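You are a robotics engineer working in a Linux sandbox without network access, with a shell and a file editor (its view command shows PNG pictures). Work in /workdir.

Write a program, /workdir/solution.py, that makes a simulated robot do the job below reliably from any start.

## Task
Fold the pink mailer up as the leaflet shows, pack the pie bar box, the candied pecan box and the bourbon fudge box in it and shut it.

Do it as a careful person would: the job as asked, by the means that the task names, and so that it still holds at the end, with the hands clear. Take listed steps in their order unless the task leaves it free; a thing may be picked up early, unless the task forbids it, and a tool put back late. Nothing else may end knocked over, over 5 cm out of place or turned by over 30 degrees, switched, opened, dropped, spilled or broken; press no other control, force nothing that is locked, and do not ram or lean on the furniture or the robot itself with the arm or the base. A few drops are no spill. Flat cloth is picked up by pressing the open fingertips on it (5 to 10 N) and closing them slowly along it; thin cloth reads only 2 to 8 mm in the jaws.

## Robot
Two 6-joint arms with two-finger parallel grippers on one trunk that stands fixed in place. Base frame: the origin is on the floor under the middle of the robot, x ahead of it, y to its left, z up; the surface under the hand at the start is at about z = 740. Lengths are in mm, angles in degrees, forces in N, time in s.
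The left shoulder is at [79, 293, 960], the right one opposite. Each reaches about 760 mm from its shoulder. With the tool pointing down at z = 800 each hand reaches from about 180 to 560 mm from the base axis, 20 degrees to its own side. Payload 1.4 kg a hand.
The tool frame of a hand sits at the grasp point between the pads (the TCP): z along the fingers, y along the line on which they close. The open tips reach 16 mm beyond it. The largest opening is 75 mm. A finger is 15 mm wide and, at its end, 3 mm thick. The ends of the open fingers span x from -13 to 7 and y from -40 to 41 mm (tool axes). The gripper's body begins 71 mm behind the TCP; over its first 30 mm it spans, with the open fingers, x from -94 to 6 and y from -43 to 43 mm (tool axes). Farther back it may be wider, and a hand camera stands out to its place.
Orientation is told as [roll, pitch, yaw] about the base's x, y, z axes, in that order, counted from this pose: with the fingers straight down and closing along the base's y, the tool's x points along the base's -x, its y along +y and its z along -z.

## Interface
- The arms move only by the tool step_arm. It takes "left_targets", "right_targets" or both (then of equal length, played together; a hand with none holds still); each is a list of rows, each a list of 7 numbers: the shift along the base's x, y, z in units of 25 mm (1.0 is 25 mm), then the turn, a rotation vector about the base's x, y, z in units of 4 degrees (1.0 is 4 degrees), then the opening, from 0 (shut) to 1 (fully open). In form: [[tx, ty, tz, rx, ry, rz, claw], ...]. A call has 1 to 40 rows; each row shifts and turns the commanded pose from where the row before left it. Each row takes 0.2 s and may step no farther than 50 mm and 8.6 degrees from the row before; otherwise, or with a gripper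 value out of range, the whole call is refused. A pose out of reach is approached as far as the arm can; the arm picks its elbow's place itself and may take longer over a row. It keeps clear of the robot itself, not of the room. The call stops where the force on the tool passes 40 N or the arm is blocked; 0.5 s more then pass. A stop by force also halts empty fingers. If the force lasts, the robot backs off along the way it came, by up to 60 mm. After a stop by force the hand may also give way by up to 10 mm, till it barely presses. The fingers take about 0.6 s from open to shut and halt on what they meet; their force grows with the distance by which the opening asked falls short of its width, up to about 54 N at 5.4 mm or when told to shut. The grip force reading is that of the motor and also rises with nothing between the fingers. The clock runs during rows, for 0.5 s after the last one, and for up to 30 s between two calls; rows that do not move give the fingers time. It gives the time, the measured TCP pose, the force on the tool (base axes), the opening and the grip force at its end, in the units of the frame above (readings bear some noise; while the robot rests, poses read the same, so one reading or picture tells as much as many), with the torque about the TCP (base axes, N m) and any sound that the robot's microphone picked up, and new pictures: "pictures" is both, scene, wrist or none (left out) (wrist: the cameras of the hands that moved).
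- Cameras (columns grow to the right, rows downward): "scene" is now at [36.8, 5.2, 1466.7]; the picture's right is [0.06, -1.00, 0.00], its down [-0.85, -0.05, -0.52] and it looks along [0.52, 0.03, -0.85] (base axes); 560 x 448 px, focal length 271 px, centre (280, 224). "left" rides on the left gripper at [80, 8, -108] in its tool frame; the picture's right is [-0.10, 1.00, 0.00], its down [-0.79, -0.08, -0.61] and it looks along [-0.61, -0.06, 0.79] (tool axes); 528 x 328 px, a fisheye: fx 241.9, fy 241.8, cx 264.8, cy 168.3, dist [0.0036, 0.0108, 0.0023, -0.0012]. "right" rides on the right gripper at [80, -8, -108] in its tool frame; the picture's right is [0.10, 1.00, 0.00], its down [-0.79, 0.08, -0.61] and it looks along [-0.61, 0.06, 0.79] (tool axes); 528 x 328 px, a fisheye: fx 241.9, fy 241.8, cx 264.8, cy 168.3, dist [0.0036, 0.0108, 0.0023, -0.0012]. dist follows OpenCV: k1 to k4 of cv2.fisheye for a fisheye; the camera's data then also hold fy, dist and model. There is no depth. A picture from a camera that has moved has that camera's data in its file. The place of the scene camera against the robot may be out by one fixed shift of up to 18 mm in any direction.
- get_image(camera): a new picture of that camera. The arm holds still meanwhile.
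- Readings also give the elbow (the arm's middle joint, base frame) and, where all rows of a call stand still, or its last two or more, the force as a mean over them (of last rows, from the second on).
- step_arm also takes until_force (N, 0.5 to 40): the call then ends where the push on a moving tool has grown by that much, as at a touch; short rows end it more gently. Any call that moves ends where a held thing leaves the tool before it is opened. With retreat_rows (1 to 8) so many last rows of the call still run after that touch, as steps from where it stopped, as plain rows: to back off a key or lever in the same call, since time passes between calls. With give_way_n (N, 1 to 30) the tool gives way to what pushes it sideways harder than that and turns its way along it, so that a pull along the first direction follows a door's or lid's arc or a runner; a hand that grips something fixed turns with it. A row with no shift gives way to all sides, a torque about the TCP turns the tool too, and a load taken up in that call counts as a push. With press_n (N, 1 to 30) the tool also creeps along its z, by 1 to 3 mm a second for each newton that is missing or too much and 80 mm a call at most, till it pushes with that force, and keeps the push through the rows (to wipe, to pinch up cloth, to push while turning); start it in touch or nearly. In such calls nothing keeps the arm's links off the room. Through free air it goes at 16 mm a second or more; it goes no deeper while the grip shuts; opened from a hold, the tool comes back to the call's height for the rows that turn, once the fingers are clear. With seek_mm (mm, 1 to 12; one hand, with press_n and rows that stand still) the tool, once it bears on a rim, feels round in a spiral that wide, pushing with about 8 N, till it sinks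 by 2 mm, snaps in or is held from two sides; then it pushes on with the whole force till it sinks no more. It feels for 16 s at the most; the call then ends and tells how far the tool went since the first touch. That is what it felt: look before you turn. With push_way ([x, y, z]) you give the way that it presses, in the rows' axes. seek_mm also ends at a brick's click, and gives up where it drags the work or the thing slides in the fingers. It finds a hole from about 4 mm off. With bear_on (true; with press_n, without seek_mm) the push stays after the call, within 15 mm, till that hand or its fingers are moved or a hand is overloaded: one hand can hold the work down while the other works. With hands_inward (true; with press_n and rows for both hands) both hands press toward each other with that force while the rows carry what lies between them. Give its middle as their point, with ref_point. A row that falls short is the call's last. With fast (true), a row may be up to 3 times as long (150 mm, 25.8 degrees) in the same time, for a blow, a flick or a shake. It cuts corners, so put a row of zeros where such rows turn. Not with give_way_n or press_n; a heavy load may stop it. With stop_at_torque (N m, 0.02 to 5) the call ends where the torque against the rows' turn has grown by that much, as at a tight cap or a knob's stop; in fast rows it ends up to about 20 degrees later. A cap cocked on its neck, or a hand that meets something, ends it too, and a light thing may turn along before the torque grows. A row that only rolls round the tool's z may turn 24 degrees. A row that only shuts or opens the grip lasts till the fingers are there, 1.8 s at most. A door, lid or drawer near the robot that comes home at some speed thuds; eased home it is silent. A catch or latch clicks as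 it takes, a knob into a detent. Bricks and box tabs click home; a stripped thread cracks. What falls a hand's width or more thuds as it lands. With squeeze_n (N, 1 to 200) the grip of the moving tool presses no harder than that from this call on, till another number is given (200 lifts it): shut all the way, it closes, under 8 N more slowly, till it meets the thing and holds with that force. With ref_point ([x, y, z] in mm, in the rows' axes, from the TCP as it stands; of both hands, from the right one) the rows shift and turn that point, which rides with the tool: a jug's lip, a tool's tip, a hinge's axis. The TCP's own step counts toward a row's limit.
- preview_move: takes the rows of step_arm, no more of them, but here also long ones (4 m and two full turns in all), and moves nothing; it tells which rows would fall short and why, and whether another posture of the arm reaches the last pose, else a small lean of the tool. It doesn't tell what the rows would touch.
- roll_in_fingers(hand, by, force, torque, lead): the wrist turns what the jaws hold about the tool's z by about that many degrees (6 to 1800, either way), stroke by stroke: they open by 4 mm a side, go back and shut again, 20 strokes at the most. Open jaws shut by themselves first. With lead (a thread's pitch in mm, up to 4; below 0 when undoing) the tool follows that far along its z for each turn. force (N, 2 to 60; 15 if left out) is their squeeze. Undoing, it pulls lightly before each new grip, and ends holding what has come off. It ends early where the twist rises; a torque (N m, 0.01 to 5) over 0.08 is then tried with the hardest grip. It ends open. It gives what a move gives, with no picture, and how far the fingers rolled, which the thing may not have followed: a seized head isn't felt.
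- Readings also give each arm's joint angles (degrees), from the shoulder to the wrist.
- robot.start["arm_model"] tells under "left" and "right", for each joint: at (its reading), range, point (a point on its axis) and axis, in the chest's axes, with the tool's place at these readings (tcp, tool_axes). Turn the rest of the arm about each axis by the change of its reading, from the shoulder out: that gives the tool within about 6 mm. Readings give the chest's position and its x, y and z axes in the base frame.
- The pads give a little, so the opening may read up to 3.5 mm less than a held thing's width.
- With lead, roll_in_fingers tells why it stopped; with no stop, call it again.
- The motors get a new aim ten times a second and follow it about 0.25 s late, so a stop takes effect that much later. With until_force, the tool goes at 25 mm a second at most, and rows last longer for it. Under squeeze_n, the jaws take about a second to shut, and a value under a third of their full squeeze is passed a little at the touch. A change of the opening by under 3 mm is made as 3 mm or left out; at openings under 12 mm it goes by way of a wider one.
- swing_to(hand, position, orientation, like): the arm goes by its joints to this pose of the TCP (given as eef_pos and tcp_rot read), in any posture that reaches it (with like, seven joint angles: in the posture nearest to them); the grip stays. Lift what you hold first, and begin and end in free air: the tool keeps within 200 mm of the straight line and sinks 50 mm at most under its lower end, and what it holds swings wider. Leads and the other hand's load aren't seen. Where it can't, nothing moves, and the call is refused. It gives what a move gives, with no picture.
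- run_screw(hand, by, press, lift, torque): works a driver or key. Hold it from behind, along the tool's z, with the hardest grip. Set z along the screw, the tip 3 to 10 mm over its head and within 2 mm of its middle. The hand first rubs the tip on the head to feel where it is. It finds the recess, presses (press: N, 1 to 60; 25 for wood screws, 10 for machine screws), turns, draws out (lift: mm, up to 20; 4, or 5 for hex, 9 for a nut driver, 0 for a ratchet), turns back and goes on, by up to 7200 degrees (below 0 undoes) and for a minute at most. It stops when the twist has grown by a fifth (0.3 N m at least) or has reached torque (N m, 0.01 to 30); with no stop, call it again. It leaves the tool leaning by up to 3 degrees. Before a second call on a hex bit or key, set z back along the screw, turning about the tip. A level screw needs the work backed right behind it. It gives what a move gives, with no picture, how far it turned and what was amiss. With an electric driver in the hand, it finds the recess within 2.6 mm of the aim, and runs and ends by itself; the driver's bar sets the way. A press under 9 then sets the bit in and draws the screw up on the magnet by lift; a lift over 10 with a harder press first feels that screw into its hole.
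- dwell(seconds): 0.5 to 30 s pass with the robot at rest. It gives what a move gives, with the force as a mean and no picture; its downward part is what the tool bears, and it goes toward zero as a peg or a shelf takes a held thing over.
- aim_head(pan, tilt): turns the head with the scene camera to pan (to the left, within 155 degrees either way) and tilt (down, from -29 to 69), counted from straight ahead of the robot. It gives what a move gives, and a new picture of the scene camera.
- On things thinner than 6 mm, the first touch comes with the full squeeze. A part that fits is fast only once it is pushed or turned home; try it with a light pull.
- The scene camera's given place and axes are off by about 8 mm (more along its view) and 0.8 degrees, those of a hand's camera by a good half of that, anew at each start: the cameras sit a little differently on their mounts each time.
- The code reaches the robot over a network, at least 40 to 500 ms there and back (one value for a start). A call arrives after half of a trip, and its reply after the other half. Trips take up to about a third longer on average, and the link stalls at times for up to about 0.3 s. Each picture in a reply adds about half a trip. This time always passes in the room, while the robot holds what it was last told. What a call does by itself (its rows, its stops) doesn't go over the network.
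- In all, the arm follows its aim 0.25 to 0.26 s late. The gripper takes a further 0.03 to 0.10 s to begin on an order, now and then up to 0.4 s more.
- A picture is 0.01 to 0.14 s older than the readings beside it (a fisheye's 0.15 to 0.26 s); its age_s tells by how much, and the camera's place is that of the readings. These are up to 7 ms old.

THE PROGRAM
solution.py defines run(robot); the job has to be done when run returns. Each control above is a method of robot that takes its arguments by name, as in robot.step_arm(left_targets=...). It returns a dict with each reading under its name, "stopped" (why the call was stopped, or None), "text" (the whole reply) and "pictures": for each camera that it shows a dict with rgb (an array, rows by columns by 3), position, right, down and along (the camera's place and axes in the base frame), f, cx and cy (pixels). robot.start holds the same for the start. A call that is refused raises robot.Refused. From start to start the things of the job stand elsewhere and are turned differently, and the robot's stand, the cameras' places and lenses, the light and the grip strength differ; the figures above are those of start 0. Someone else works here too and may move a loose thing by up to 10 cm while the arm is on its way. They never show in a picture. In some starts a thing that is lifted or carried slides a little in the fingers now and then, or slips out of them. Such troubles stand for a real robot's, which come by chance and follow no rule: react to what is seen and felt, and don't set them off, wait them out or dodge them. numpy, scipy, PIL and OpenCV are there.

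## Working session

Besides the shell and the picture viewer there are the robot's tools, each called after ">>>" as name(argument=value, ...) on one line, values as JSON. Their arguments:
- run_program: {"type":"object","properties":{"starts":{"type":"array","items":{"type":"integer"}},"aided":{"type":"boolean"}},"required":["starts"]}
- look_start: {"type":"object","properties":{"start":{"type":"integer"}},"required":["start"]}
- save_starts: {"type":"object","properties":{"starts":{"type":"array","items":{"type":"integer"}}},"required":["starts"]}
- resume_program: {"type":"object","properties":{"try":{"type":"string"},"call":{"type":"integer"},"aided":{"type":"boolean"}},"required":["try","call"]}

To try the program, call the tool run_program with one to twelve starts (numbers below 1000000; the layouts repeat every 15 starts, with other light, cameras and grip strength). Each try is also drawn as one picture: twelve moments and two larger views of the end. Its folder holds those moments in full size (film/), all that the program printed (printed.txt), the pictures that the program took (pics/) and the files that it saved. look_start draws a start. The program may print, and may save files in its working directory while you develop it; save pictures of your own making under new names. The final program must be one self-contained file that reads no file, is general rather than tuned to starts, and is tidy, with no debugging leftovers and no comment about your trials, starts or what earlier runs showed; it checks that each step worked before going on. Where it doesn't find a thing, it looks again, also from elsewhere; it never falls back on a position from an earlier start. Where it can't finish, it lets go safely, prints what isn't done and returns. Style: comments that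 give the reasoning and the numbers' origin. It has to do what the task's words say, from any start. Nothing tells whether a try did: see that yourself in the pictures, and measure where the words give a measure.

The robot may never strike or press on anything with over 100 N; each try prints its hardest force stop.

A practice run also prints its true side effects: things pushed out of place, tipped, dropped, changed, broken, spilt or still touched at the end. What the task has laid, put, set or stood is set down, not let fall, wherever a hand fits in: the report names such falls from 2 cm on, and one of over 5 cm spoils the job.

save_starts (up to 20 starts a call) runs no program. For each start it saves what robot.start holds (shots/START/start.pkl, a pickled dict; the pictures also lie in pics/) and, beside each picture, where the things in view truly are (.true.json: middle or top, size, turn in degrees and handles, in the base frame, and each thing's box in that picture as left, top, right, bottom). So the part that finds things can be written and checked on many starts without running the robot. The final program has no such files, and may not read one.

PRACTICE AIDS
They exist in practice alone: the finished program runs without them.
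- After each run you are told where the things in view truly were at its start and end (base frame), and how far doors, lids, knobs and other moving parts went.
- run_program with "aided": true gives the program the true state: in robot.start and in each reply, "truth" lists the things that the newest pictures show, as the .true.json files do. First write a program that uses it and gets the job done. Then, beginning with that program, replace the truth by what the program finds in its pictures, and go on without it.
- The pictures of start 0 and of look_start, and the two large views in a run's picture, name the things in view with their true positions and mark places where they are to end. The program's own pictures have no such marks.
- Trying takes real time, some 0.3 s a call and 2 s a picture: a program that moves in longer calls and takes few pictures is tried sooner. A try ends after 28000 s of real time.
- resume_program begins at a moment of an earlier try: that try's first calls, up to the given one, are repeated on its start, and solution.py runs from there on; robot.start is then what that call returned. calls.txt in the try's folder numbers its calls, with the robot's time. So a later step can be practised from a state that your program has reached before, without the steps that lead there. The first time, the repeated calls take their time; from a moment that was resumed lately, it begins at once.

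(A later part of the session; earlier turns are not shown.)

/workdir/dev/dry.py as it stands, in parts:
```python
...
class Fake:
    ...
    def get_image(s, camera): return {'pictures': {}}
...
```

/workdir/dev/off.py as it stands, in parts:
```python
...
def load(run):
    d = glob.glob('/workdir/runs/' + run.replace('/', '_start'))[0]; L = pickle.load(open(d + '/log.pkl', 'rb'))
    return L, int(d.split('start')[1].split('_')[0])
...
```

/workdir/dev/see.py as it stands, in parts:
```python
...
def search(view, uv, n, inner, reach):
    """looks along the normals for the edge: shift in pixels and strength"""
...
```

View /workdir/tmp/a.png

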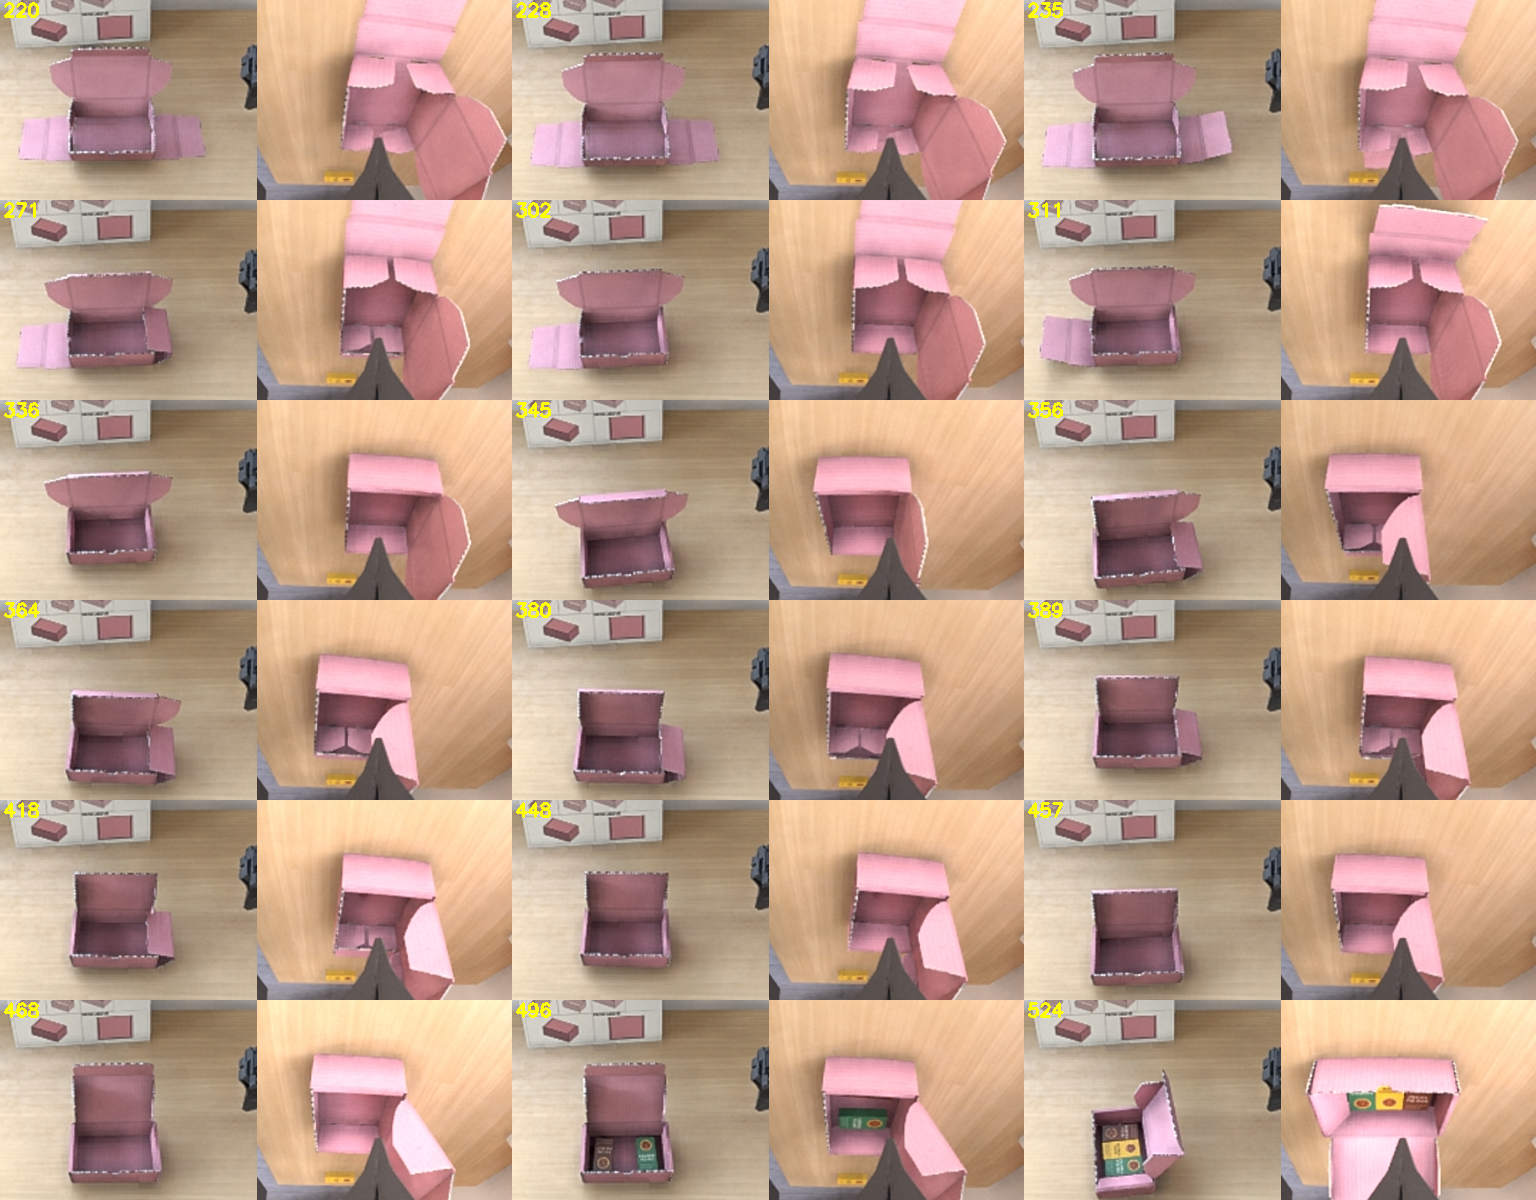

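```bash
cd /workdir && for d in runs/102_* runs/098_*; do echo "$(basename $d) $(grep -c '^== .*roll_side' $d/trace.txt) clicks: $(grep -o -i 'click' $d/trace.txt | wc -l)  $(grep '^== .*roll_side' $d/trace.txt | sed -E 's/.*roll_side(\[[-1]*\]).*/\1/' | tr '\n' ' ')"; done; grep -n -A0 "roll_side" runs/102_start237/trace.txt | cut -c1-220; ./mk "CHEAT=False; FILM=('roll_side',); FILM_CAMS='both'; STOP=lambda b: b.tries['roll_side',-1]>=3 or b.tries['crease_side',1]>=1"
```

```text
102_start237 2 clicks: 4  [-1] [1] 
102_start238 2 clicks: 4  [-1] [1] 
102_start239 2 clicks: 4  [-1] [1] 
102_start240 2 clicks: 4  [-1] [1] 
102_start242 2 clicks: 4  [-1] [1] 
102_start243 2 clicks: 4  [-1] [1] 
102_start244 2 clicks: 4  [-1] [1] 
102_start245 2 clicks: 4  [-1] [1] 
102_start246 2 clicks: 4  [-1] [1] 
102_start247 2 clicks: 4  [-1] [1] 
102_start248 2 clicks: 4  [-1] [1] 
102_start249 2 clicks: 4  [-1] [1] 
098_start218 2 clicks: 4  [-1] [1] 
098_start227 2 clicks: 4  [-1] [1] 
098_start230 2 clicks: 4  [-1] [1] 
098_start235 2 clicks: 4  [-1] [1] 
098_start236 2 clicks: 4  [-1] [1] 
098_start237 2 clicks: 4  [-1] [1] 
098_start238 2 clicks: 4  [-1] [1] 
098_start239 0 clicks: 0  
098_start240 2 clicks: 4  [-1] [1] 
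098_start241 2 clicks: 4  [-1] [1] 
247:195 roll_side:1507 r[-7,-214,15]F[0,0,1]w0
248:196 roll_side:1509 r[-7,-116,72]F[0,-1,2]w37
249:197 roll_side:1514 r[-7,-97,65]F[-1,-5,4]w37
250:198 roll_side:1515 l[-62,50,46]F[-1,1,4]w2 r[-2,-91,46]F[-0,-2,3]w38 stopped in row 10 (right hand): the held thing left the tool; the commanded pose is now the measured one
251:199 roll_side:1515 l[-64,52,44]F[1,3,15]w2 r[-5,-90,42]F[3,-3,6]w38
252:200 roll_side:1517 r[-10,-79,39]F[1,-5,0]w50
253:201 roll_side:1518 r[-7,-78,16]F[-2,-5,5]w42
254:202 roll_side:1523 r[-7,-81,9]F[-1,-4,3]w36
255:203 roll_side:1524 r[-7,-98,9]F[1,2,-0]w9
256:204 roll_side:1525 r[-8,-99,29]F[0,-0,-2]w17
257:205 roll_side:1526 r[-8,-98,29]F[-0,1,0]w8
258:206 roll_side:1528 r[-10,-99,17]F[-1,-2,15]w9 heard: click, click
259:207 roll_side:1535 r[-52,-190,148]F[1,0,-1]w0
--
267:== 212 roll_side[-1] M[429,-2,-1] fr96 ba90 tu54 Lfe87 Lbe84 Rfe88 Rbe80 Rou90 Rto81 Rin99 | m0.88 e[0,-1,-0]
--
282:224 roll_side:1507 l[-7,215,15]F[2,1,-2]w0
283:225 roll_side:1509 l[-7,117,73]F[1,2,3]w37
284:226 roll_side:1514 l[-8,97,65]F[-0,5,1]w37
285:227 roll_side:1515 l[-10,92,41]F[-1,9,10]w38
286:228 roll_side:1517 l[-10,82,39]F[-1,5,-2]w49
287:229 roll_side:1518 l[-4,81,18]F[-2,5,6]w42
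288:230 roll_side:1523 l[-4,84,11]F[0,3,5]w35
289:231 roll_side:1524 l[-2,98,13]F[1,-1,-3]w8
290:232 roll_side:1525 l[-4,101,33]F[1,0,-3]w17
291:233 roll_side:1526 l[-4,99,33]F[-1,1,-0]w8
292:234 roll_side:1528 l[-5,101,21]F[-2,1,16]w10 heard: click, click
293:235 roll_side:1535 l[-50,189,152]F[3,-1,1]w0
--
299:== 238 roll_side[1] M[431,-1,-2] fr90 ba90 li-2 tu54 Lfe86 Lbe83 Lou90 Lto83 Lin96 Rfe88 Rbe80 Rou90 Rto81 Rin99 | m0.90 e[0,-0,-1]
```

>>> run_program(starts=[261], aided=true)

```text
start 261: the program ran to its end; ended at 675 s after 231 calls; force stops 0; side effects: none; picture: runs/104_start261/film.png
truly, at the start (base frame, mm): pink mailer middle [335.0, -20.0, 741.0], turned 25.0 degrees; pie bar box middle [303.0, 427.0, 750.0], turned 164.0 degrees; pink mailer inside top [334.0, -16.0, 743.0], turned 25.0 degrees; candied pecan box middle [474.0, 373.0, 750.0], turned -135.0 degrees; bourbon fudge box middle [305.0, -387.0, 750.0], turned -121.0 degrees; pink mailer left outer wall middle [213.0, -77.0, 741.0], turned to -0.0 degrees (shut 90.0, open 0.0); pink mailer left front ear middle [258.0, -159.0, 741.0], turned to -0.0 degrees (shut 90.0, open 0.0); pink mailer left wall top middle [181.0, -91.0, 741.0], turned to -0.0 degrees (shut 90.0, open 0.0); pink mailer right lid wing middle [360.0, 202.0, 741.0], turned to 0.0 degrees (shut 90.0, open 0.0); pink mailer front wall middle [375.0, -106.0, 741.0], turned to 0.0 degrees (shut 90.0, open 0.0); pink mailer left inner wall middle [150.0, -106.0, 741.0], turned to -0.0 degrees (shut 90.0, open 0.0); pink mailer left back ear middle [179.0, 12.0, 741.0], turned to 0.0 degrees (shut 90.0, open 0.0); pink mailer tuck flap middle [218.0, 234.0, 741.0], turned to -0.0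 degrees (shut 90.0, open 0.0); pink mailer lid middle [256.0, 152.0, 741.0], turned to -0.0 degrees (shut 90.0, open 0.0); pink mailer back wall middle [295.0, 67.0, 741.0], turned to -0.0 degrees (shut 90.0, open 0.0); pink mailer right back ear middle [413.0, 120.0, 741.0], turned to 0.0 degrees (shut 90.0, open 0.0)
truly, at the end (base frame, mm): pink mailer middle [437.0, 7.0, 741.0], turned -89.0 degrees; pie bar box middle [303.0, 427.0, 750.0], turned 164.0 degrees; pink mailer inside top [441.0, 7.0, 743.0], turned -89.0 degrees; candied pecan box middle [383.0, 416.0, 750.0], turned -90.0 degrees; bourbon fudge box middle [394.0, -414.0, 750.0], turned -91.0 degrees; pink mailer left inner wall middle [434.0, 205.0, 777.0], turned to 1.3 degrees (shut 90.0, open 0.0); pink mailer left lid wing middle [506.0, 124.0, 868.0], turned to -1.1 degrees (shut 90.0, open 0.0); pink mailer right lid wing middle [510.0, -107.0, 868.0], turned to -1.1 degrees (shut 90.0, open 0.0); pink mailer left wall top middle [434.0, 173.0, 764.0], turned to 1.2 degrees (shut 90.0, open 0.0); pink mailer right wall top middle [439.0, -93.0, 805.0], turned to 83.9 degrees (shut 90.0, open 0.0); pink mailer left front ear middle [400.0, 108.0, 772.0], turned to 86.9 degrees (shut 90.0, open 0.0); pink mailer left outer wall middle [435.0, 140.0, 752.0], turned to 20.0 degrees (shut 90.0, open 0.0); pink mailer right outer wall middle [439.0, -96.0, 773.0], turned to 89.6 degrees (shut 90.0, open 0.0); pink mailer right inner wall middle [439.0, -89.0, 774.0], turned to 95.5 degrees (shut 90.0, open 0.0); pink mailer left back ear middle [472.0, 112.0, 773.0], turned to 82.6 degrees (shut 90.0, open 0.0); pink mailer tuck flap middle [490.0, 8.0, 947.0], turned to 54.6 degrees (shut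 90.0, open 0.0)
truly, parts that move: pink mailer left outer wall turns from 90 (shut) to 0 (open) degrees: -0 at the start, -0 to 47.5 on the way, 20 at the end; pink mailer left front ear turns from 90 (shut) to 0 (open) degrees: -0 at the start, -68 to 166.1 on the way, 86.9 at the end; pink mailer left wall top turns from 90 (shut) to 0 (open) degrees: -0 at the start, -0.2 to 6 on the way, 1.2 at the end; pink mailer right lid wing turns from 90 (shut) to 0 (open) degrees: 0 at the start, -4.3 to 0.2 on the way, -1.1 at the end; pink mailer front wall turns from 90 (shut) to 0 (open) degrees: 0 at the start, 0 to 159.5 on the way, 90.1 at the end; pink mailer left inner wall turns from 90 (shut) to 0 (open) degrees: -0 at the start, -0 to 5.2 on the way, 1.3 at the end; pink mailer left back ear turns from 90 (shut) to 0 (open) degrees: 0 at the start, -57.1 to 158.7 on the way, 82.6 at the end; pink mailer tuck flap turns from 90 (shut) to 0 (open) degrees: -0 at the start, -0 to 113.6 on the way, 54.6 at the end
  ! 25 lower:1054 stopped in row 8 (right hand): the force on the tool changed by as much as was asked; the commanded 
  ! 36 lower:1054 stopped in row 8 (left hand): the force on the tool changed by as much as was asked; the commanded p
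```

```bash
cd /workdir && cat > dev/probe.py <<'P'
import numpy as np, cv2
def run(robot):
    r = robot.start
    print(r['text'][:900])
    ims = []; seen = {}
    for c in ('scene', 'left', 'right'):
        q = robot.get_image(camera=c)
        seen.update({t['name']: t for t in q.get('truth', [])})
    print({n[12:]: t['now'] for n, t in seen.items() if 'now' in t}, [(t['centre'], t['yaw'], t['tilt']) for n, t in seen.items() if n == 'pink mailer'])
P
cp dev/probe.py solution.py; grep -n "roll_side\|right_back\|hold_front\|seize" runs/104_start261/trace.txt | cut -c1-250
```

```text
161:128 seize:1172 l[-54,46,120]F[-3,-2,0]w40
162:129 seize:1173 l[-60,43,41]F[0,-1,2]w40
163:130 seize:1174 l[-61,43,40]F[2,1,0]w3
173:137 seize:1172 l[-56,45,119]F[-4,-0,-1]w40
174:138 seize:1173 l[-60,44,41]F[-1,1,2]w40
175:139 seize:1174 l[-60,44,40]F[4,0,5]w3
183:144 seize:1172 r[-60,-109,101]F[-0,-0,2]w40
184:145 seize:1173 r[-65,-51,47]F[-4,-0,1]w40
185:146 seize:1174 r[-64,-51,47]F[0,0,-0]w2
186:147 hold_front:1282 r[-75,-51,44]F[-2,-2,13]w2
209:164 seize:1172 l[-74,109,97]F[-1,-0,2]w40
210:165 seize:1173 l[-70,50,45]F[-3,2,0]w40
211:166 seize:1174 l[-70,49,45]F[-1,1,1]w2
212:167 hold_front:1282 l[-72,52,42]F[1,-1,13]w2
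223:175 seize:1172 l[-79,45,119]F[-2,2,0]w40
224:176 seize:1173 l[-68,45,42]F[0,0,1]w40
225:177 seize:1174 l[-68,45,41]F[-0,-0,1]w3
246:192 seize:1172 r[-79,-55,118]F[-4,-3,-0]w40
247:193 seize:1173 r[-70,-56,39]F[0,1,1]w40
248:194 seize:1174 r[-69,-55,37]F[0,1,1]w2
256:199 seize:1172 l[-74,110,94]F[1,1,1]w40
257:200 seize:1173 l[-72,50,43]F[-2,1,2]w40
258:201 seize:1174 l[-71,49,43]F[0,-0,3]w2
259:202 hold_front:1282 l[-65,53,41]F[1,-3,10]w2
260:203 right_back_wall:1474 r[38,-105,53]F[-3,-1,2]w34
261:204 right_back_wall:1475 r[39,-103,52]F[-1,-1,0]w2
262:205 right_back_wall:1476 r[23,-103,41]F[-0,-1,6]w2
263:206 right_back_wall:1478 r[-23,-104,113]F[3,1,-1]w34
264:207 roll_side:1507 r[-8,-213,13]F[-1,-1,1]w0
265:208 roll_side:1509 r[-10,-118,72]F[0,-1,2]w37 M[439,5,1] fr91 Lfe88 Lbe83 Rfe90 Rbe89 Rou88 Rto5 Rin4
266:209 roll_side:1514 r[-9,-98,66]F[0,-6,3]w37 M[439,5,1] fr91 Lfe88 Lbe83 Rfe90 Rbe90 Rou90 Rto39 Rin11
267:210 roll_side:1515 r[-10,-93,42]F[-1,-7,8]w39 M[439,6,1] fr91 ba88 Lfe88 Lbe83 Rfe90 Rbe90 Rou90 Rto99 Rin17
268:211 roll_side:1517 r[-10,-84,40]F[4,-4,-2]w49 M[439,6,1] fr91 ba88 Lfe88 Lbe83 Rfe90 Rbe90 Rou90 Rto99 Rin16
269:212 roll_side:1518 l[-65,52,43]F[1,1,2]w2 r[-3,-81,17]F[-1,-1,1]w42 stopped in row 9 (right hand): the held thing left the tool; the commanded pose is now the measured one
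270:213 roll_side:1518 l[-66,55,41]F[2,-0,12]w2 r[-4,-79,17]F[1,-3,3]w42
271:214 roll_side:1523 r[-7,-86,11]F[-2,-5,5]w35 M[440,8,2] fr91 ba88 Lfe88 Lbe83 Rfe90 Rbe90 Rou90 Rto99 Rin56
272:215 roll_side:1524 r[-6,-102,12]F[-0,-1,-4]w8 M[440,9,2] fr91 ba88 Lfe88 Lbe83 Rfe90 Rbe90 Rou90 Rto70 Rin110
273:216 roll_side:1525 r[-5,-98,32]F[0,1,-1]w17
274:217 roll_side:1526 r[-9,-103,31]F[2,1,-1]w8 M[440,9,2] fr91 ba88 Lfe88 Lbe83 Rfe90 Rbe90 Rou90 Rto78 Rin102
275:218 roll_side:1528 r[-11,-104,20]F[-3,-1,16]w9 M[440,9,2] fr91 ba88 Lfe88 Lbe83 Rfe90 Rbe90 Rou90 Rto83 Rin97 heard: click, click
276:219 roll_side:1535 r[-50,-188,151]F[2,1,0]w0
283:== 223 roll_side[-1] M[439,8,1] fr91 ba88 tu57 Lfe88 Lbe83 Rfe90 Rbe90 Rou90 Rto84 Rin96 | m0.93 e[-1,-2,0]
284:224 seize:1172 l[-69,53,121]F[-4,3,-0]w40
285:225 seize:1173 l[-66,54,42]F[-1,-0,1]w40
286:226 seize:1174 l[-66,56,41]F[-3,1,0]w2
```

>>> resume_program(try="103_start261", call=225, aided=true)

```text
start 261: the program ran to its end; ended at 683 s after 3 calls; force stops 0; side effects: pie box front is still touched; pie box right side is still touched; pie box right inner is still touched; picture: runs/105_start261/film.png
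truly, at the start (base frame, mm): pink mailer middle [335.0, -20.0, 741.0], turned 25.0 degrees; pie bar box middle [303.0, 427.0, 750.0], turned 164.0 degrees; pink mailer inside top [334.0, -16.0, 743.0], turned 25.0 degrees; candied pecan box middle [474.0, 373.0, 750.0], turned -135.0 degrees; bourbon fudge box middle [305.0, -387.0, 750.0], turned -121.0 degrees; pink mailer left outer wall middle [213.0, -77.0, 741.0], turned to -0.0 degrees (shut 90.0, open 0.0); pink mailer left front ear middle [258.0, -159.0, 741.0], turned to -0.0 degrees (shut 90.0, open 0.0); pink mailer left wall top middle [181.0, -91.0, 741.0], turned to -0.0 degrees (shut 90.0, open 0.0); pink mailer right lid wing middle [360.0, 202.0, 741.0], turned to 0.0 degrees (shut 90.0, open 0.0); pink mailer front wall middle [375.0, -106.0, 741.0], turned to 0.0 degrees (shut 90.0, open 0.0); pink mailer left inner wall middle [150.0, -106.0, 741.0], turned to -0.0 degrees (shut 90.0, open 0.0); pink mailer left back ear middle [179.0, 12.0, 741.0], turned to 0.0 degrees (shut 90.0, open 0.0); pink mailer tuck flap middle [218.0, 234.0, 741.0], turned to -0.0 degrees (shut 90.0, open 0.0); pink mailer lid middle [256.0, 152.0, 741.0], turned to -0.0 degrees (shut 90.0, open 0.0); pink mailer back wall middle [295.0, 67.0, 741.0], turned to -0.0 degrees (shut 90.0, open 0.0); pink mailer right back ear middle [413.0, 120.0, 741.0], turned to 0.0 degrees (shut 90.0, open 0.0)
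truly, at the end (base frame, mm): pink mailer middle [440.0, 8.0, 741.0], turned -88.0 degrees; pie bar box middle [303.0, 427.0, 750.0], turned 164.0 degrees; pink mailer inside top [444.0, 8.0, 743.0], turned -88.0 degrees; candied pecan box middle [383.0, 416.0, 750.0], turned -90.0 degrees; pink mailer right outer wall middle [444.0, -95.0, 773.0], turned to 90.1 degrees (shut 90.0, open 0.0); pink mailer right inner wall middle [443.0, -89.0, 776.0], turned to 112.7 degrees (shut 90.0, open 0.0); pink mailer right front ear middle [409.0, -93.0, 771.0], turned to 89.7 degrees (shut 90.0, open 0.0); pink mailer right wall top middle [444.0, -92.0, 806.0], turned to 67.3 degrees (shut 90.0, open 0.0); pink mailer right back ear middle [480.0, -91.0, 773.0], turned to 89.7 degrees (shut 90.0, open 0.0); pink mailer left front ear middle [401.0, 108.0, 771.0], turned to 87.7 degrees (shut 90.0, open 0.0); pink mailer front wall middle [376.0, 5.0, 773.0], turned to 91.4 degrees (shut 90.0, open 0.0); pink mailer left outer wall middle [434.0, 143.0, 742.0], turned to 0.1 degrees (shut 90.0, open 0.0); pink mailer left back ear middle [472.0, 112.0, 773.0], turned to 83.6 degrees (shut 90.0, open 0.0); pink mailer back wall middle [504.0, 11.0, 773.0], turned to 88.4 degrees (shut 90.0, open 0.0); pink mailer right lid wing middle [514.0, -105.0, 868.0], turned to -1.1 degrees (shut 90.0, open 0.0); pink mailer left wall top middle [433.0, 178.0, 742.0], turned to -0.1 degrees (shut 90.0, open 0.0)
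truly, parts that move: pink mailer left outer wall turns from 90 (shut) to 0 (open) degrees: -0 at the start, -0 to 0.5 on the way, 0.1 at the end; pink mailer left front ear turns from 90 (shut) to 0 (open) degrees: -0 at the start, -66.8 to 165.6 on the way, 87.7 at the end; pink mailer left wall top turns from 90 (shut) to 0 (open) degrees: -0 at the start, -0.2 to -0 on the way, -0.1 at the end; pink mailer right lid wing turns from 90 (shut) to 0 (open) degrees: 0 at the start, -5.5 to 0.2 on the way, -1.1 at the end; pink mailer front wall turns from 90 (shut) to 0 (open) degrees: 0 at the start, 0 to 159.2 on the way, 91.4 at the end; pink mailer left inner wall turns from 90 (shut) to 0 (open) degrees: -0 at the start, -0 to 0.2 on the way, 0.1 at the end; pink mailer left back ear turns from 90 (shut) to 0 (open) degrees: 0 at the start, -59.9 to 159.4 on the way, 83.6 at the end; pink mailer tuck flap turns from 90 (shut) to 0 (open) degrees: -0 at the start, -0 to 112.4 on the way, 45.4 at the end
time_s: 681.6
left_eef_pos: [374.1, 66.0, 796.7]
left_tcp_rot: [0.4, -48.7, -91.1]
left_ft_force: [-1.1, -0.3, 11.8]
left_mean force: [-0.43, 1.14, 11.81]
left_ft_torque: [-0.02, -0.15, 0.02]
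left_width: 2.5
left_gripper_force: 60.1
left_joint angles: [23.7, 27.9, 0.0, 123.5, 4.6, 46.3, -57.4]
left_elbow: [191.2, 241.9, 1193.2]
right_eef_pos: [424.7, -86.1, 776.1]
right_tcp_rot: [-2.4, -36.4, 5.2]
right_ft_force: [-2.4, -0.2, 16.2]
right_mean force: [-4.01, -0.6, 19.64]
right_ft_torque: [0.05, -0.08, 0.06]
right_width: 9.2
right_gripper_force: 11.6
right_joint angles: [35.5, 32.0, 0.0, 119.0, -2.4, 109.5, 25.5]
right_elbow: [189.9, -206.9, 1184.0]
right joints allow a turn about the tool's z of: [90.0, -150.0]
chest position: [-0.5, 0.0, 960.1]
chest axes: [[1.0, 0.0, 0.0005], [0.0, 1.0, -0.0001], [-0.0005, 0.0001, 1.0]]
head pan, tilt: [0.0, 58.0]
{'right outer wall': 90.1, 'right inner wall': 112.7, 'right front ear': 89.7, 'right wall top': 67.2, 'right back ear': 89.7, 'left front ear': 87.7, 'front wall': 91.4, 'left outer wall': 0.1, 'left back ear': 83.6, 'back wall': 88.4, 'right lid wing': -1.1, 'left wall top': -0.1} [([440.0, 8.0, 741.0], -88.0, 0)]
```

>>> resume_program(try="103_start261", call=217, aided=true)

```text
start 261: the program ran to its end; ended at 663 s after 3 calls; force stops 0; side effects: pie box front is still touched; pie box right side is still touched; pie box right inner is still touched; picture: runs/106_start261/film.png
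truly, at the start (base frame, mm): pink mailer middle [335.0, -20.0, 741.0], turned 25.0 degrees; pie bar box middle [303.0, 427.0, 750.0], turned 164.0 degrees; pink mailer inside top [334.0, -16.0, 743.0], turned 25.0 degrees; candied pecan box middle [474.0, 373.0, 750.0], turned -135.0 degrees; bourbon fudge box middle [305.0, -387.0, 750.0], turned -121.0 degrees; pink mailer left outer wall middle [213.0, -77.0, 741.0], turned to -0.0 degrees (shut 90.0, open 0.0); pink mailer left front ear middle [258.0, -159.0, 741.0], turned to -0.0 degrees (shut 90.0, open 0.0); pink mailer left wall top middle [181.0, -91.0, 741.0], turned to -0.0 degrees (shut 90.0, open 0.0); pink mailer right lid wing middle [360.0, 202.0, 741.0], turned to 0.0 degrees (shut 90.0, open 0.0); pink mailer front wall middle [375.0, -106.0, 741.0], turned to 0.0 degrees (shut 90.0, open 0.0); pink mailer left inner wall middle [150.0, -106.0, 741.0], turned to -0.0 degrees (shut 90.0, open 0.0); pink mailer left back ear middle [179.0, 12.0, 741.0], turned to 0.0 degrees (shut 90.0, open 0.0); pink mailer tuck flap middle [218.0, 234.0, 741.0], turned to -0.0 degrees (shut 90.0, open 0.0); pink mailer lid middle [256.0, 152.0, 741.0], turned to -0.0 degrees (shut 90.0, open 0.0); pink mailer back wall middle [295.0, 67.0, 741.0], turned to -0.0 degrees (shut 90.0, open 0.0); pink mailer right back ear middle [413.0, 120.0, 741.0], turned to 0.0 degrees (shut 90.0, open 0.0)
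truly, at the end (base frame, mm): pink mailer middle [441.0, 7.0, 741.0], turned -87.0 degrees; pie bar box middle [303.0, 427.0, 750.0], turned 164.0 degrees; pink mailer inside top [445.0, 8.0, 743.0], turned -87.0 degrees; candied pecan box middle [383.0, 416.0, 750.0], turned -90.0 degrees; bourbon fudge box middle [395.0, -414.0, 750.0], turned -90.0 degrees; pink mailer right wall top middle [446.0, -94.0, 806.0], turned to 69.8 degrees (shut 90.0, open 0.0); pink mailer right outer wall middle [446.0, -97.0, 773.0], turned to 88.3 degrees (shut 90.0, open 0.0); pink mailer right front ear middle [412.0, -94.0, 771.0], turned to 89.5 degrees (shut 90.0, open 0.0); pink mailer right inner wall middle [445.0, -65.0, 791.0], turned to 52.9 degrees (shut 90.0, open 0.0); pink mailer left front ear middle [402.0, 107.0, 771.0], turned to 87.7 degrees (shut 90.0, open 0.0); pink mailer front wall middle [378.0, 4.0, 773.0], turned to 91.3 degrees (shut 90.0, open 0.0); pink mailer left outer wall middle [435.0, 142.0, 742.0], turned to 0.1 degrees (shut 90.0, open 0.0); pink mailer left back ear middle [473.0, 112.0, 772.0], turned to 83.6 degrees (shut 90.0, open 0.0); pink mailer right lid wing middle [516.0, -105.0, 868.0], turned to -1.1 degrees (shut 90.0, open 0.0); pink mailer back wall middle [506.0, 10.0, 773.0], turned to 88.6 degrees (shut 90.0, open 0.0); pink mailer left wall top middle [433.0, 177.0, 742.0], turned to -0.1 degrees (shut 90.0, open 0.0)
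truly, parts that move: pink mailer left outer wall turns from 90 (shut) to 0 (open) degrees: -0 at the start, -0 to 0.5 on the way, 0.1 at the end; pink mailer left front ear turns from 90 (shut) to 0 (open) degrees: -0 at the start, -66.8 to 165.6 on the way, 87.7 at the end; pink mailer left wall top turns from 90 (shut) to 0 (open) degrees: -0 at the start, -0.2 to -0 on the way, -0.1 at the end; pink mailer right lid wing turns from 90 (shut) to 0 (open) degrees: 0 at the start, -5.5 to 0.2 on the way, -1.1 at the end; pink mailer front wall turns from 90 (shut) to 0 (open) degrees: 0 at the start, 0 to 159.2 on the way, 91.3 at the end; pink mailer left inner wall turns from 90 (shut) to 0 (open) degrees: -0 at the start, -0 to 0.2 on the way, 0.1 at the end; pink mailer left back ear turns from 90 (shut) to 0 (open) degrees: 0 at the start, -59.9 to 159.4 on the way, 83.6 at the end; pink mailer tuck flap turns from 90 (shut) to 0 (open) degrees: -0 at the start, -0 to 112.4 on the way, 45.4 at the end
time_s: 662.5
left_eef_pos: [375.8, 63.1, 798.9]
left_tcp_rot: [1.6, -49.7, -91.9]
left_ft_force: [-1.1, 0.5, 2.1]
left_ft_torque: [-0.34, -0.08, 0.07]
left_width: 2.5
left_gripper_force: 59.7
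left_joint angles: [23.7, 27.7, 0.0, 123.9, 2.9, 45.8, -56.9]
left_elbow: [190.0, 243.1, 1194.0]
right_eef_pos: [431.5, -90.7, 799.7]
right_tcp_rot: [52.7, -24.7, -22.1]
right_ft_force: [0.4, -0.5, 1.7]
right_ft_torque: [0.03, 0.03, -0.04]
right_width: 39.8
right_gripper_force: 2.2
right_joint angles: [15.3, 32.7, 0.0, 135.0, -38.9, 61.4, 38.9]
right_elbow: [217.1, -257.0, 1182.1]
right joints allow a turn about the tool's z of: [80.0, -160.0]
chest position: [-0.2, 0.0, 960.1]
chest axes: [[1.0, 0.0, 0.0001], [0.0, 1.0, -0.0001], [-0.0001, 0.0001, 1.0]]
head pan, tilt: [0.0, 58.0]
stopped in row 10 (right hand): the held thing left the tool; the commanded pose is now the measured one
{'right wall top': 67.4, 'right outer wall': 88.8, 'right front ear': 89.5, 'right inner wall': 50.1, 'left front ear': 87.7, 'right back ear': 89.5, 'front wall': 91.3, 'left outer wall': 0.1, 'left back ear': 83.6, 'right lid wing': -1.1, 'back wall': 88.6, 'left wall top': -0.1} [([441.0, 7.0, 741.0], -87.0, 0)]
```

```bash
cd /workdir; python3 - <<'P'
import glob,re,collections
# the right/left finger places after each roll_side call in harness logs, to see the spread
rows=collections.defaultdict(list)
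for f in sorted(glob.glob('runs/09[0-9]_*/trace.txt')+glob.glob('runs/10*_*/trace.txt')):
    L=[l for l in open(f) if ' roll_side:' in l]
    if not L: continue
    base=int(re.search(r'roll_side:(\d+)',L[0]).group(1))
    for l in L:
        k=int(re.search(r'roll_side:(\d+)',l).group(1))-base
        if 'left the tool' in l: rows[k].append(f.split('/')[1]+' '+re.search(r'row \d+ \(\w+',l).group(0))
for k,v in sorted(rows.items()): print(k,len(v),v[:12])
print(len(glob.glob('runs/09[0-9]_*/trace.txt')+glob.glob('runs/10*_*/trace.txt')))
P
for r in 090 096 103; do grep -c "" runs/${r}_*/calls.txt | sed 's/.*start//; s/.calls.txt//' | tr '\n' ' '; echo; done
```

```text
8 33 ['091_start107 row 11 (right', '091_start108 row 10 (right', '091_start108 row 10 (left', '091_start207 row 11 (left', '091_start212 row 12 (left', '091_start213 row 10 (right', '092_start207 row 10 (right', '092_start216 row 12 (right', '092_start216 row 8 (right', '092_start216 row 6 (right', '092_start216 row 4 (right', '092_start216 row 4 (right']
11 39 ['091_start107 row 9 (right', '091_start107 row 9 (left', '091_start207 row 9 (right', '091_start207 row 9 (left', '091_start208 row 9 (left', '091_start211 row 6 (right', '091_start211 row 8 (right', '092_start202 row 6 (right', '092_start202 row 8 (right', '092_start202 row 9 (left', '092_start208 row 9 (left', '092_start211 row 9 (right']
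16 46 ['091_start107 row 2 (right', '091_start107 row 7 (right', '091_start107 row 4 (left', '091_start116 row 4 (left', '091_start128 row 4 (right', '091_start207 row 4 (left', '091_start208 row 4 (left', '091_start212 row 4 (right', '091_start212 row 4 (left', '091_start214 row 4 (right', '092_start202 row 4 (right', '092_start207 row 4 (right']
58
200:346 201:357 202:45 203:368 204:360 205:343 206:333 207:363 208:371 209:357 210:334 211:406 
223:369 224:345 225:325 226:362 227:365 228:339 229:363 230:139 231:377 232:344 233:353 234:363 
250:340 251:341 252:359 253:351 254:347 255:347 256:337 257:367 258:361 259:329 260:327 261:498 
```

```bash
cd /workdir && python3 - <<'P'
import pickle,numpy as np
L=pickle.load(open('runs/104_start261/log.pkl','rb'))
for r in L:
    if 207<=r['n']<=212:
        m=r['T']['pink mailer']
        print(r['n'],r['tag'],r['right_eef_pos'],r['right_tcp_rot'],r['right_width'],r['right_ft_force'],m['centre'],m['yaw'], r['left_eef_pos'])
P
grep -h "^== .*roll_side" runs/09[1-9]_*/trace.txt runs/10*_*/trace.txt | grep -o -E "[LR]to[0-9]+ [LR]in[0-9]+" | sed -E 's/[LR]to([0-9]+).*/\1/' | sort -n | uniq -c | tr '\n' ';'; echo; cat > tmp/top.py <<'P'
import glob,re
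P
grep -h -o -E "wall top turns[^;]*" /dev/null; sed -n 1,60p dev/sheet.py
```

```text
207 roll_side:1507 [428.6, -218.0, 760.2] [58.4, -22.5, -24.3] 0.0 [-0.7, -0.9, 1.1] [440.0, 4.0, 741.0] -89.0 [375.4, 66.7, 798.8]
208 roll_side:1509 [425.2, -118.8, 820.8] [66.1, -18.9, -27.1] 36.8 [0.2, -1.4, 2.0] [439.0, 5.0, 742.0] -89.0 [375.4, 66.7, 798.8]
209 roll_side:1514 [425.6, -98.7, 815.0] [65.9, -18.2, -27.4] 36.8 [0.1, -6.4, 3.3] [439.0, 5.0, 742.0] -89.0 [375.3, 66.9, 798.7]
210 roll_side:1515 [424.9, -90.5, 794.8] [51.9, -23.5, -22.3] 38.7 [-0.6, -7.2, 7.9] [439.0, 6.0, 741.0] -89.0 [375.0, 67.0, 798.7]
211 roll_side:1517 [424.9, -77.3, 796.7] [35.2, -29.6, -15.4] 49.0 [3.8, -3.7, -2.3] [439.0, 6.0, 742.0] -89.0 [374.8, 67.0, 798.7]
212 roll_side:1518 [429.4, -69.9, 776.1] [9.6, -37.7, -3.0] 42.1 [-0.9, -1.5, 1.0] [439.0, 6.0, 742.0] -89.0 [376.0, 65.5, 800.7]
      6 18;      2 80;     29 81;     36 82;     40 83;     14 84;      3 85;      3 86;
# contact sheet: last open view and final view of each try of a run
import sys,glob,cv2,numpy as np
T=[]
for d in sorted(glob.glob(f'runs/{sys.argv[1]}_start*')):
    P=sorted(glob.glob(d+'/pics/*_scene.png'))
    a,b=[cv2.imread(p) for p in (P[-3],P[-1])]
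    a=cv2.resize(a[150:310,190:370],None,fx=1.25,fy=1.25,interpolation=cv2.INTER_CUBIC); b=cv2.resize(b[90:310,130:430],(272,200),interpolation=cv2.INTER_AREA)
    t=np.hstack([a,b]); cv2.putText(t,d.split('start')[1],(4,18),0,.6,(0,255,255),2); T.append(t)
while len(T)%3: T.append(T[0]*0)
cv2.imwrite('tmp/a.png',np.vstack([np.hstack(T[i:i+3]) for i in range(0,len(T),3)]))
```

>>> resume_program(try="103_start261", call=216, aided=true)

```text
start 261: the program ran to its end; ended at 661 s after 3 calls; force stops 0; side effects: pie box front is still touched; pie box right inner is still touched; picture: runs/107_start261/film.png
truly, at the start (base frame, mm): pink mailer middle [335.0, -20.0, 741.0], turned 25.0 degrees; pie bar box middle [303.0, 427.0, 750.0], turned 164.0 degrees; pink mailer inside top [334.0, -16.0, 743.0], turned 25.0 degrees; candied pecan box middle [474.0, 373.0, 750.0], turned -135.0 degrees; bourbon fudge box middle [305.0, -387.0, 750.0], turned -121.0 degrees; pink mailer left outer wall middle [213.0, -77.0, 741.0], turned to -0.0 degrees (shut 90.0, open 0.0); pink mailer left front ear middle [258.0, -159.0, 741.0], turned to -0.0 degrees (shut 90.0, open 0.0); pink mailer left wall top middle [181.0, -91.0, 741.0], turned to -0.0 degrees (shut 90.0, open 0.0); pink mailer right lid wing middle [360.0, 202.0, 741.0], turned to 0.0 degrees (shut 90.0, open 0.0); pink mailer front wall middle [375.0, -106.0, 741.0], turned to 0.0 degrees (shut 90.0, open 0.0); pink mailer left inner wall middle [150.0, -106.0, 741.0], turned to -0.0 degrees (shut 90.0, open 0.0); pink mailer left back ear middle [179.0, 12.0, 741.0], turned to 0.0 degrees (shut 90.0, open 0.0); pink mailer tuck flap middle [218.0, 234.0, 741.0], turned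 to -0.0 degrees (shut 90.0, open 0.0); pink mailer lid middle [256.0, 152.0, 741.0], turned to -0.0 degrees (shut 90.0, open 0.0); pink mailer back wall middle [295.0, 67.0, 741.0], turned to -0.0 degrees (shut 90.0, open 0.0); pink mailer right back ear middle [413.0, 120.0, 741.0], turned to 0.0 degrees (shut 90.0, open 0.0)
truly, at the end (base frame, mm): pink mailer middle [440.0, 6.0, 741.0], turned -88.0 degrees; pie bar box middle [303.0, 427.0, 750.0], turned 164.0 degrees; pink mailer inside top [444.0, 6.0, 743.0], turned -88.0 degrees; candied pecan box middle [383.0, 416.0, 750.0], turned -90.0 degrees; bourbon fudge box middle [395.0, -414.0, 750.0], turned -90.0 degrees; pink mailer right wall top middle [444.0, -95.0, 807.0], turned to 36.4 degrees (shut 90.0, open 0.0); pink mailer right inner wall middle [443.0, -70.0, 831.0], turned to 10.7 degrees (shut 90.0, open 0.0); pink mailer right outer wall middle [444.0, -97.0, 773.0], turned to 90.4 degrees (shut 90.0, open 0.0); pink mailer right front ear middle [409.0, -96.0, 771.0], turned to 90.1 degrees (shut 90.0, open 0.0); pink mailer left front ear middle [401.0, 105.0, 771.0], turned to 87.7 degrees (shut 90.0, open 0.0); pink mailer right back ear middle [480.0, -93.0, 772.0], turned to 90.1 degrees (shut 90.0, open 0.0); pink mailer front wall middle [377.0, 3.0, 773.0], turned to 91.3 degrees (shut 90.0, open 0.0); pink mailer right lid wing middle [513.0, -107.0, 868.0], turned to -1.1 degrees (shut 90.0, open 0.0); pink mailer left back ear middle [472.0, 110.0, 772.0], turned to 83.6 degrees (shut 90.0, open 0.0); pink mailer left outer wall middle [434.0, 140.0, 742.0], turned to 0.1 degrees (shut 90.0, open 0.0); pink mailer left wall top middle [433.0, 175.0, 742.0], turned to -0.1 degrees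 (shut 90.0, open 0.0)
truly, parts that move: pink mailer left outer wall turns from 90 (shut) to 0 (open) degrees: -0 at the start, -0 to 0.5 on the way, 0.1 at the end; pink mailer left front ear turns from 90 (shut) to 0 (open) degrees: -0 at the start, -66.8 to 165.6 on the way, 87.7 at the end; pink mailer left wall top turns from 90 (shut) to 0 (open) degrees: -0 at the start, -0.2 to -0 on the way, -0.1 at the end; pink mailer right lid wing turns from 90 (shut) to 0 (open) degrees: 0 at the start, -5.5 to 0.2 on the way, -1.1 at the end; pink mailer front wall turns from 90 (shut) to 0 (open) degrees: 0 at the start, 0 to 159.2 on the way, 91.3 at the end; pink mailer left inner wall turns from 90 (shut) to 0 (open) degrees: -0 at the start, -0 to 0.2 on the way, 0.1 at the end; pink mailer left back ear turns from 90 (shut) to 0 (open) degrees: 0 at the start, -59.9 to 159.4 on the way, 83.6 at the end; pink mailer tuck flap turns from 90 (shut) to 0 (open) degrees: -0 at the start, -0 to 112.4 on the way, 45.4 at the end
time_s: 659.6
left_eef_pos: [374.6, 64.4, 797.0]
left_tcp_rot: [1.1, -49.2, -91.5]
left_ft_force: [-0.5, -1.2, 9.4]
left_ft_torque: [-0.2, -0.06, 0.06]
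left_width: 2.5
left_gripper_force: 59.7
left_joint angles: [23.8, 27.8, 0.0, 124.0, 3.3, 46.2, -57.0]
left_elbow: [191.0, 242.1, 1194.0]
right_eef_pos: [428.3, -98.7, 816.1]
right_tcp_rot: [65.7, -17.9, -26.4]
right_ft_force: [-0.9, -5.4, 3.0]
right_ft_torque: [0.11, 0.01, 0.01]
right_width: 36.4
right_gripper_force: 0.0
right_joint angles: [10.0, 36.9, 0.0, 137.7, -53.2, 48.8, 48.6]
right_elbow: [236.1, -269.0, 1171.1]
right joints allow a turn about the tool's z of: [70.0, -170.0]
chest position: [-0.2, -0.2, 960.1]
chest axes: [[1.0, 0.0, 0.0001], [0.0, 1.0, 0.0001], [-0.0001, -0.0001, 1.0]]
head pan, tilt: [0.0, 58.0]
{'right wall top': 36.4, 'right inner wall': 10.7, 'right outer wall': 90.4, 'right front ear': 90.1, 'left front ear': 87.7, 'right back ear': 90.1, 'front wall': 91.3, 'right lid wing': -1.1, 'left back ear': 83.6, 'left outer wall': 0.1, 'left wall top': -0.1} [([440.0, 6.0, 741.0], -88.0, 0)]
```

```bash
cd /workdir && python3 - <<'P'
import pickle,glob,numpy as np
for d in sorted(glob.glob('runs/*_start*/log.pkl'))[-200:]:
    if int(d.split('/')[1][:3])<60: continue
    try: L=pickle.load(open(d,'rb'))
    except Exception as e: continue
    o=[]
    for r in L:
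        if str(r.get('tag','')).startswith('roll_side') and r.get('pictures'):
            T={t['name'][12:]:t.get('now') for t in r.get('truth',[])}
            o.append((r['n'],T.get('front wall'),T.get('back wall'),T.get('right wall top'),T.get('right inner wall'),T.get('left wall top'),T.get('left inner wall')))
    if o: print(d.split('/')[1],[x for x in o if x[1]][:4])
P
grep "^==" runs/104_start261/trace.txt | tail -4 | cut -c1-150
./mk "CHEAT=False; FILM=('roll_side',); FILM_CAMS='both'; STOP=lambda b: b.tries['roll_side',-1]>=1; _hf=hold_front; hold_front=lambda bot,s,angle=93: _hf(bot,s,angle)" 104/261 198; echo built
```

```text
073_start10 [(219, 83.3, 80.9, 4.7, 3.8, None, None), (220, 82.6, 80.3, 28.0, 12.2, None, None), (221, 82.7, 80.2, 73.7, 12.6, None, None), (222, 82.8, 80.1, 63.7, 30.0, None, None)]
073_start13 [(217, 80.1, 76.8, 5.0, 4.4, 0.8, None), (218, 79.4, 75.4, 26.3, 11.8, 0.8, None), (219, 69.5, 67.4, 25.6, 9.7, 0.7, None)]
073_start7 [(186, 79.1, 78.7, 4.7, 4.0, 0.0, None), (187, 78.3, 77.3, 25.4, 11.7, 0.0, None), (188, 64.4, 62.7, 44.0, 9.0, 0.0, None)]
075_start4 [(187, 89.5, None, 4.6, 3.9, 0.0, None), (188, 89.4, 79.8, 34.9, 12.4, None, None), (189, 89.3, 82.3, 77.2, 18.1, None, None), (190, 89.5, 83.3, 79.4, 56.6, None, None)]
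076_start4 [(187, 88.8, None, 4.7, 4.0, 0.0, None), (188, 88.7, 79.7, 34.6, 12.5, None, None), (189, 88.6, 82.0, 76.5, 18.8, None, None), (191, 88.9, 83.8, 83.3, 71.8, None, None)]
081_start0 [(183, 88.4, None, 4.5, 3.8, 0.0, None), (184, 88.2, 78.6, 32.7, 12.6, None, None), (185, 88.1, 80.7, 72.2, 18.9, None, None), (188, 88.4, 82.9, 73.7, 79.4, None, None)]
081_start10 [(191, 88.5, None, 4.6, 3.8, -0.0, None), (192, 88.5, None, 32.7, 12.8, -0.0, None), (193, 88.3, 79.9, 70.3, 19.2, None, None), (195, 88.5, 81.3, 58.2, 96.2, None, None)]
081_start13 [(186, 88.4, 74.4, 4.7, 4.1, -0.1, None), (187, 88.1, 74.4, 32.9, 12.8, -0.1, None), (188, 88.3, 75.2, 46.8, 55.1, -0.1, None), (189, 88.4, 75.4, 47.1, 55.4, -0.1, None)]
081_start9 [(173, 88.1, 82.6, 4.4, 3.8, None, None), (174, 88.1, 82.6, 35.2, 12.4, None, None), (175, 88.2, 83.1, 79.3, 20.2, None, None), (176, 88.3, 83.8, 82.2, 19.3, None, None)]
082_start10 [(187, 90.2, None, 4.7, 4.0, 0.0, None), (188, 90.1, None, 32.6, 12.7, 0.0, None), (189, 90.0, 82.0, 73.8, 19.1, None, None), (192, 90.7, 84.0, 82.4, 70.5, 0.0, None)]
082_start13 [(185, 91.0, 85.1, 4.7, 4.0, -0.1, None), (186, 91.0, 85.0, 33.5, 12.5, -0.1, None), (187, 91.0, 85.0, 85.7, 11.0, -0.1, None), (189, 91.2, 86.2, 97.8, 57.1, -0.1, None)]
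082_start14 [(193, 90.5, None, 4.8, 4.0, -0.1, None), (194, 90.5, None, 31.6, 12.7, None, None), (195, 90.7, 91.0, 84.2, 11.2, None, None), (198, 90.8, 91.0, 98.8, 55.0, None, None)]
082_start7 [(175, 90.1, 82.5, 4.8, 4.0, -0.1, None), (176, 90.1, 82.5, 31.5, 12.7, -0.1, None), (177, 90.1, 82.6, 75.7, 13.6, -0.1, None), (179, 90.5, 84.0, 85.1, 67.4, -0.1, None)]
083_start1 [(202, 91.0, None, 4.8, 4.0, -0.1, None), (203, 91.0, None, 32.6, 12.5, -0.1, None), (204, 91.2, 87.4, 81.3, 11.6, None, None), (206, 91.2, 87.4, 99.3, 52.4, None, None)]
083_start11 [(175, 89.7, 79.3, 4.8, 4.1, -0.1, None), (176, 89.7, 79.3, 32.9, 12.8, -0.1, None), (177, 89.7, 81.1, 72.0, 26.8, -0.1, None), (179, 89.9, 81.7, 64.2, 90.9, -0.1, None)]
083_start12 [(192, 90.7, None, 4.6, 4.0, -0.1, None), (193, 90.7, None, 34.8, 12.6, -0.1, None), (194, 90.7, 81.4, 73.1, 25.7, None, None), (196, 90.9, 82.0, 66.0, 89.1, -0.1, None)]
083_start20 [(181, 90.0, None, 4.7, 3.8, -0.1, None), (182, 90.1, None, 32.0, 12.7, -0.1, None), (183, 90.1, 83.8, 80.2, 11.5, None, None), (185, 90.4, 85.4, 93.9, 57.8, None, None)]
083_start24 [(186, 90.1, None, 4.5, 3.9, -0.0, None), (187, 90.2, None, 35.7, 12.2, -0.0, None), (188, 90.3, 85.8, 87.9, 9.6, None, None), (190, 90.4, 86.5, 98.8, 54.9, None, None)]
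083_start29 [(195, 89.4, None, 5.3, 4.5, -0.1, None), (196, 89.9, None, 31.6, 12.7, -0.1, None), (197, 90.2, 91.0, 80.4, 11.5, None, None), (199, 90.3, 91.0, 98.7, 51.7, None, None)]
083_start3 [(189, 90.3, 86.5, 4.7, 3.9, -0.3, None), (190, 90.4, 86.5, 33.2, 12.7, -0.3, None), (191, 90.5, 86.4, 85.2, 11.1, -0.3, None), (194, 90.8, 86.4, 98.3, 54.8, -0.3, None)]
083_start6 [(198, 91.3, None, 4.6, 4.0, -0.0, None), (199, 91.6, None, 34.0, 12.4, -0.0, None), (200, 91.7, 89.1, 65.7, 32.4, None, None), (203, 91.1, 89.1, 65.9, 90.2, -0.0, None)]
083_start8 [(203, 89.2, None, 4.6, 3.8, -0.1, None), (204, 89.6, None, 34.5, 12.4, -0.1, None), (205, 89.8, 83.6, 80.5, 13.3, None, None), (208, 90.0, 86.0, 98.7, 54.9, -0.1, None)]
084_start11 [(170, 89.8, 84.1, 5.1, 4.2, -0.0, None), (171, 89.9, 84.1, 35.9, 10.4, -0.0, None), (172, 90.0, 85.2, 94.4, 29.2, -0.0, None), (173, 90.1, 85.6, 95.5, 21.2, -0.0, None)]
084_start12 [(191, 90.2, None, 5.0, 4.0, -0.0, None), (192, 90.2, None, 40.1, 10.4, -0.0, None), (193, 90.2, 87.0, 99.7, 21.9, None, None), (194, 90.3, 87.0, 99.1, 21.1, None, None)]
084_start17 [(202, 90.5, None, 4.8, 4.1, 0.2, None), (203, 90.5, None, 42.2, 10.1, 0.2, None), (204, 90.6, 86.4, 99.0, 22.7, None, None), (205, 90.7, 86.4, 99.3, 25.9, None, None)]
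084_start19 [(179, 90.1, None, 4.5, 3.9, -0.0, None), (180, 90.1, None, 40.4, 9.7, -0.0, None), (181, 90.2, 86.0, 99.4, 17.6, None, None), (182, 90.3, 86.1, 99.1, 17.7, None, None)]
084_start3 [(187, 90.8, 87.7, 5.0, 4.2, -0.2, None), (188, 90.8, 87.7, 37.9, 10.7, -0.2, None), (189, 90.9, 87.7, 99.2, 19.5, -0.2, None), (190, 90.9, 87.7, 99.6, 22.9, -0.2, None)]
084_start6 [(214, 91.1, None, 4.7, 3.9, 0.1, None), (215, 91.2, None, 36.4, 10.9, 0.1, None), (216, 91.2, 91.2, 99.3, 21.4, None, None), (217, 91.2, 91.2, 98.7, 18.4, None, None)]
104_start261 [(208, 90.9, None, 4.7, 4.1, -0.1, None), (209, 90.9, None, 38.6, 10.6, -0.1, None), (210, 91.0, 88.1, 99.4, 16.9, None, None), (211, 91.1, 88.1, 99.0, 15.8, None, None)]
== 191 fold_ear[-1, 1] M[443,3,1] fr95 ba91 tu58 Lfe88 Lbe83 Rfe88 Rbe-27 | m0.92 e[-3,0,0]
== 198 crease_side[-1] M[440,4,1] fr95 ba91 tu58 Lfe88 Lbe83 Rfe87 Rbe82 Rou20 | m0.94 e[-2,-0,0]
== 223 roll_side[-1] M[439,8,1] fr91 ba88 tu57 Lfe88 Lbe83 Rfe90 Rbe90 Rou90 Rto84 Rin96 | m0.93 e[-1,-2,0]
== 231 crease_side[1] M[437,7,1] fr91 ba88 tu55 Lfe87 Lbe83 Lou20 Rfe90 Rbe90 Rou90 Rto84 Rin96 | m0.89 e[-2,-2,0]
built
```

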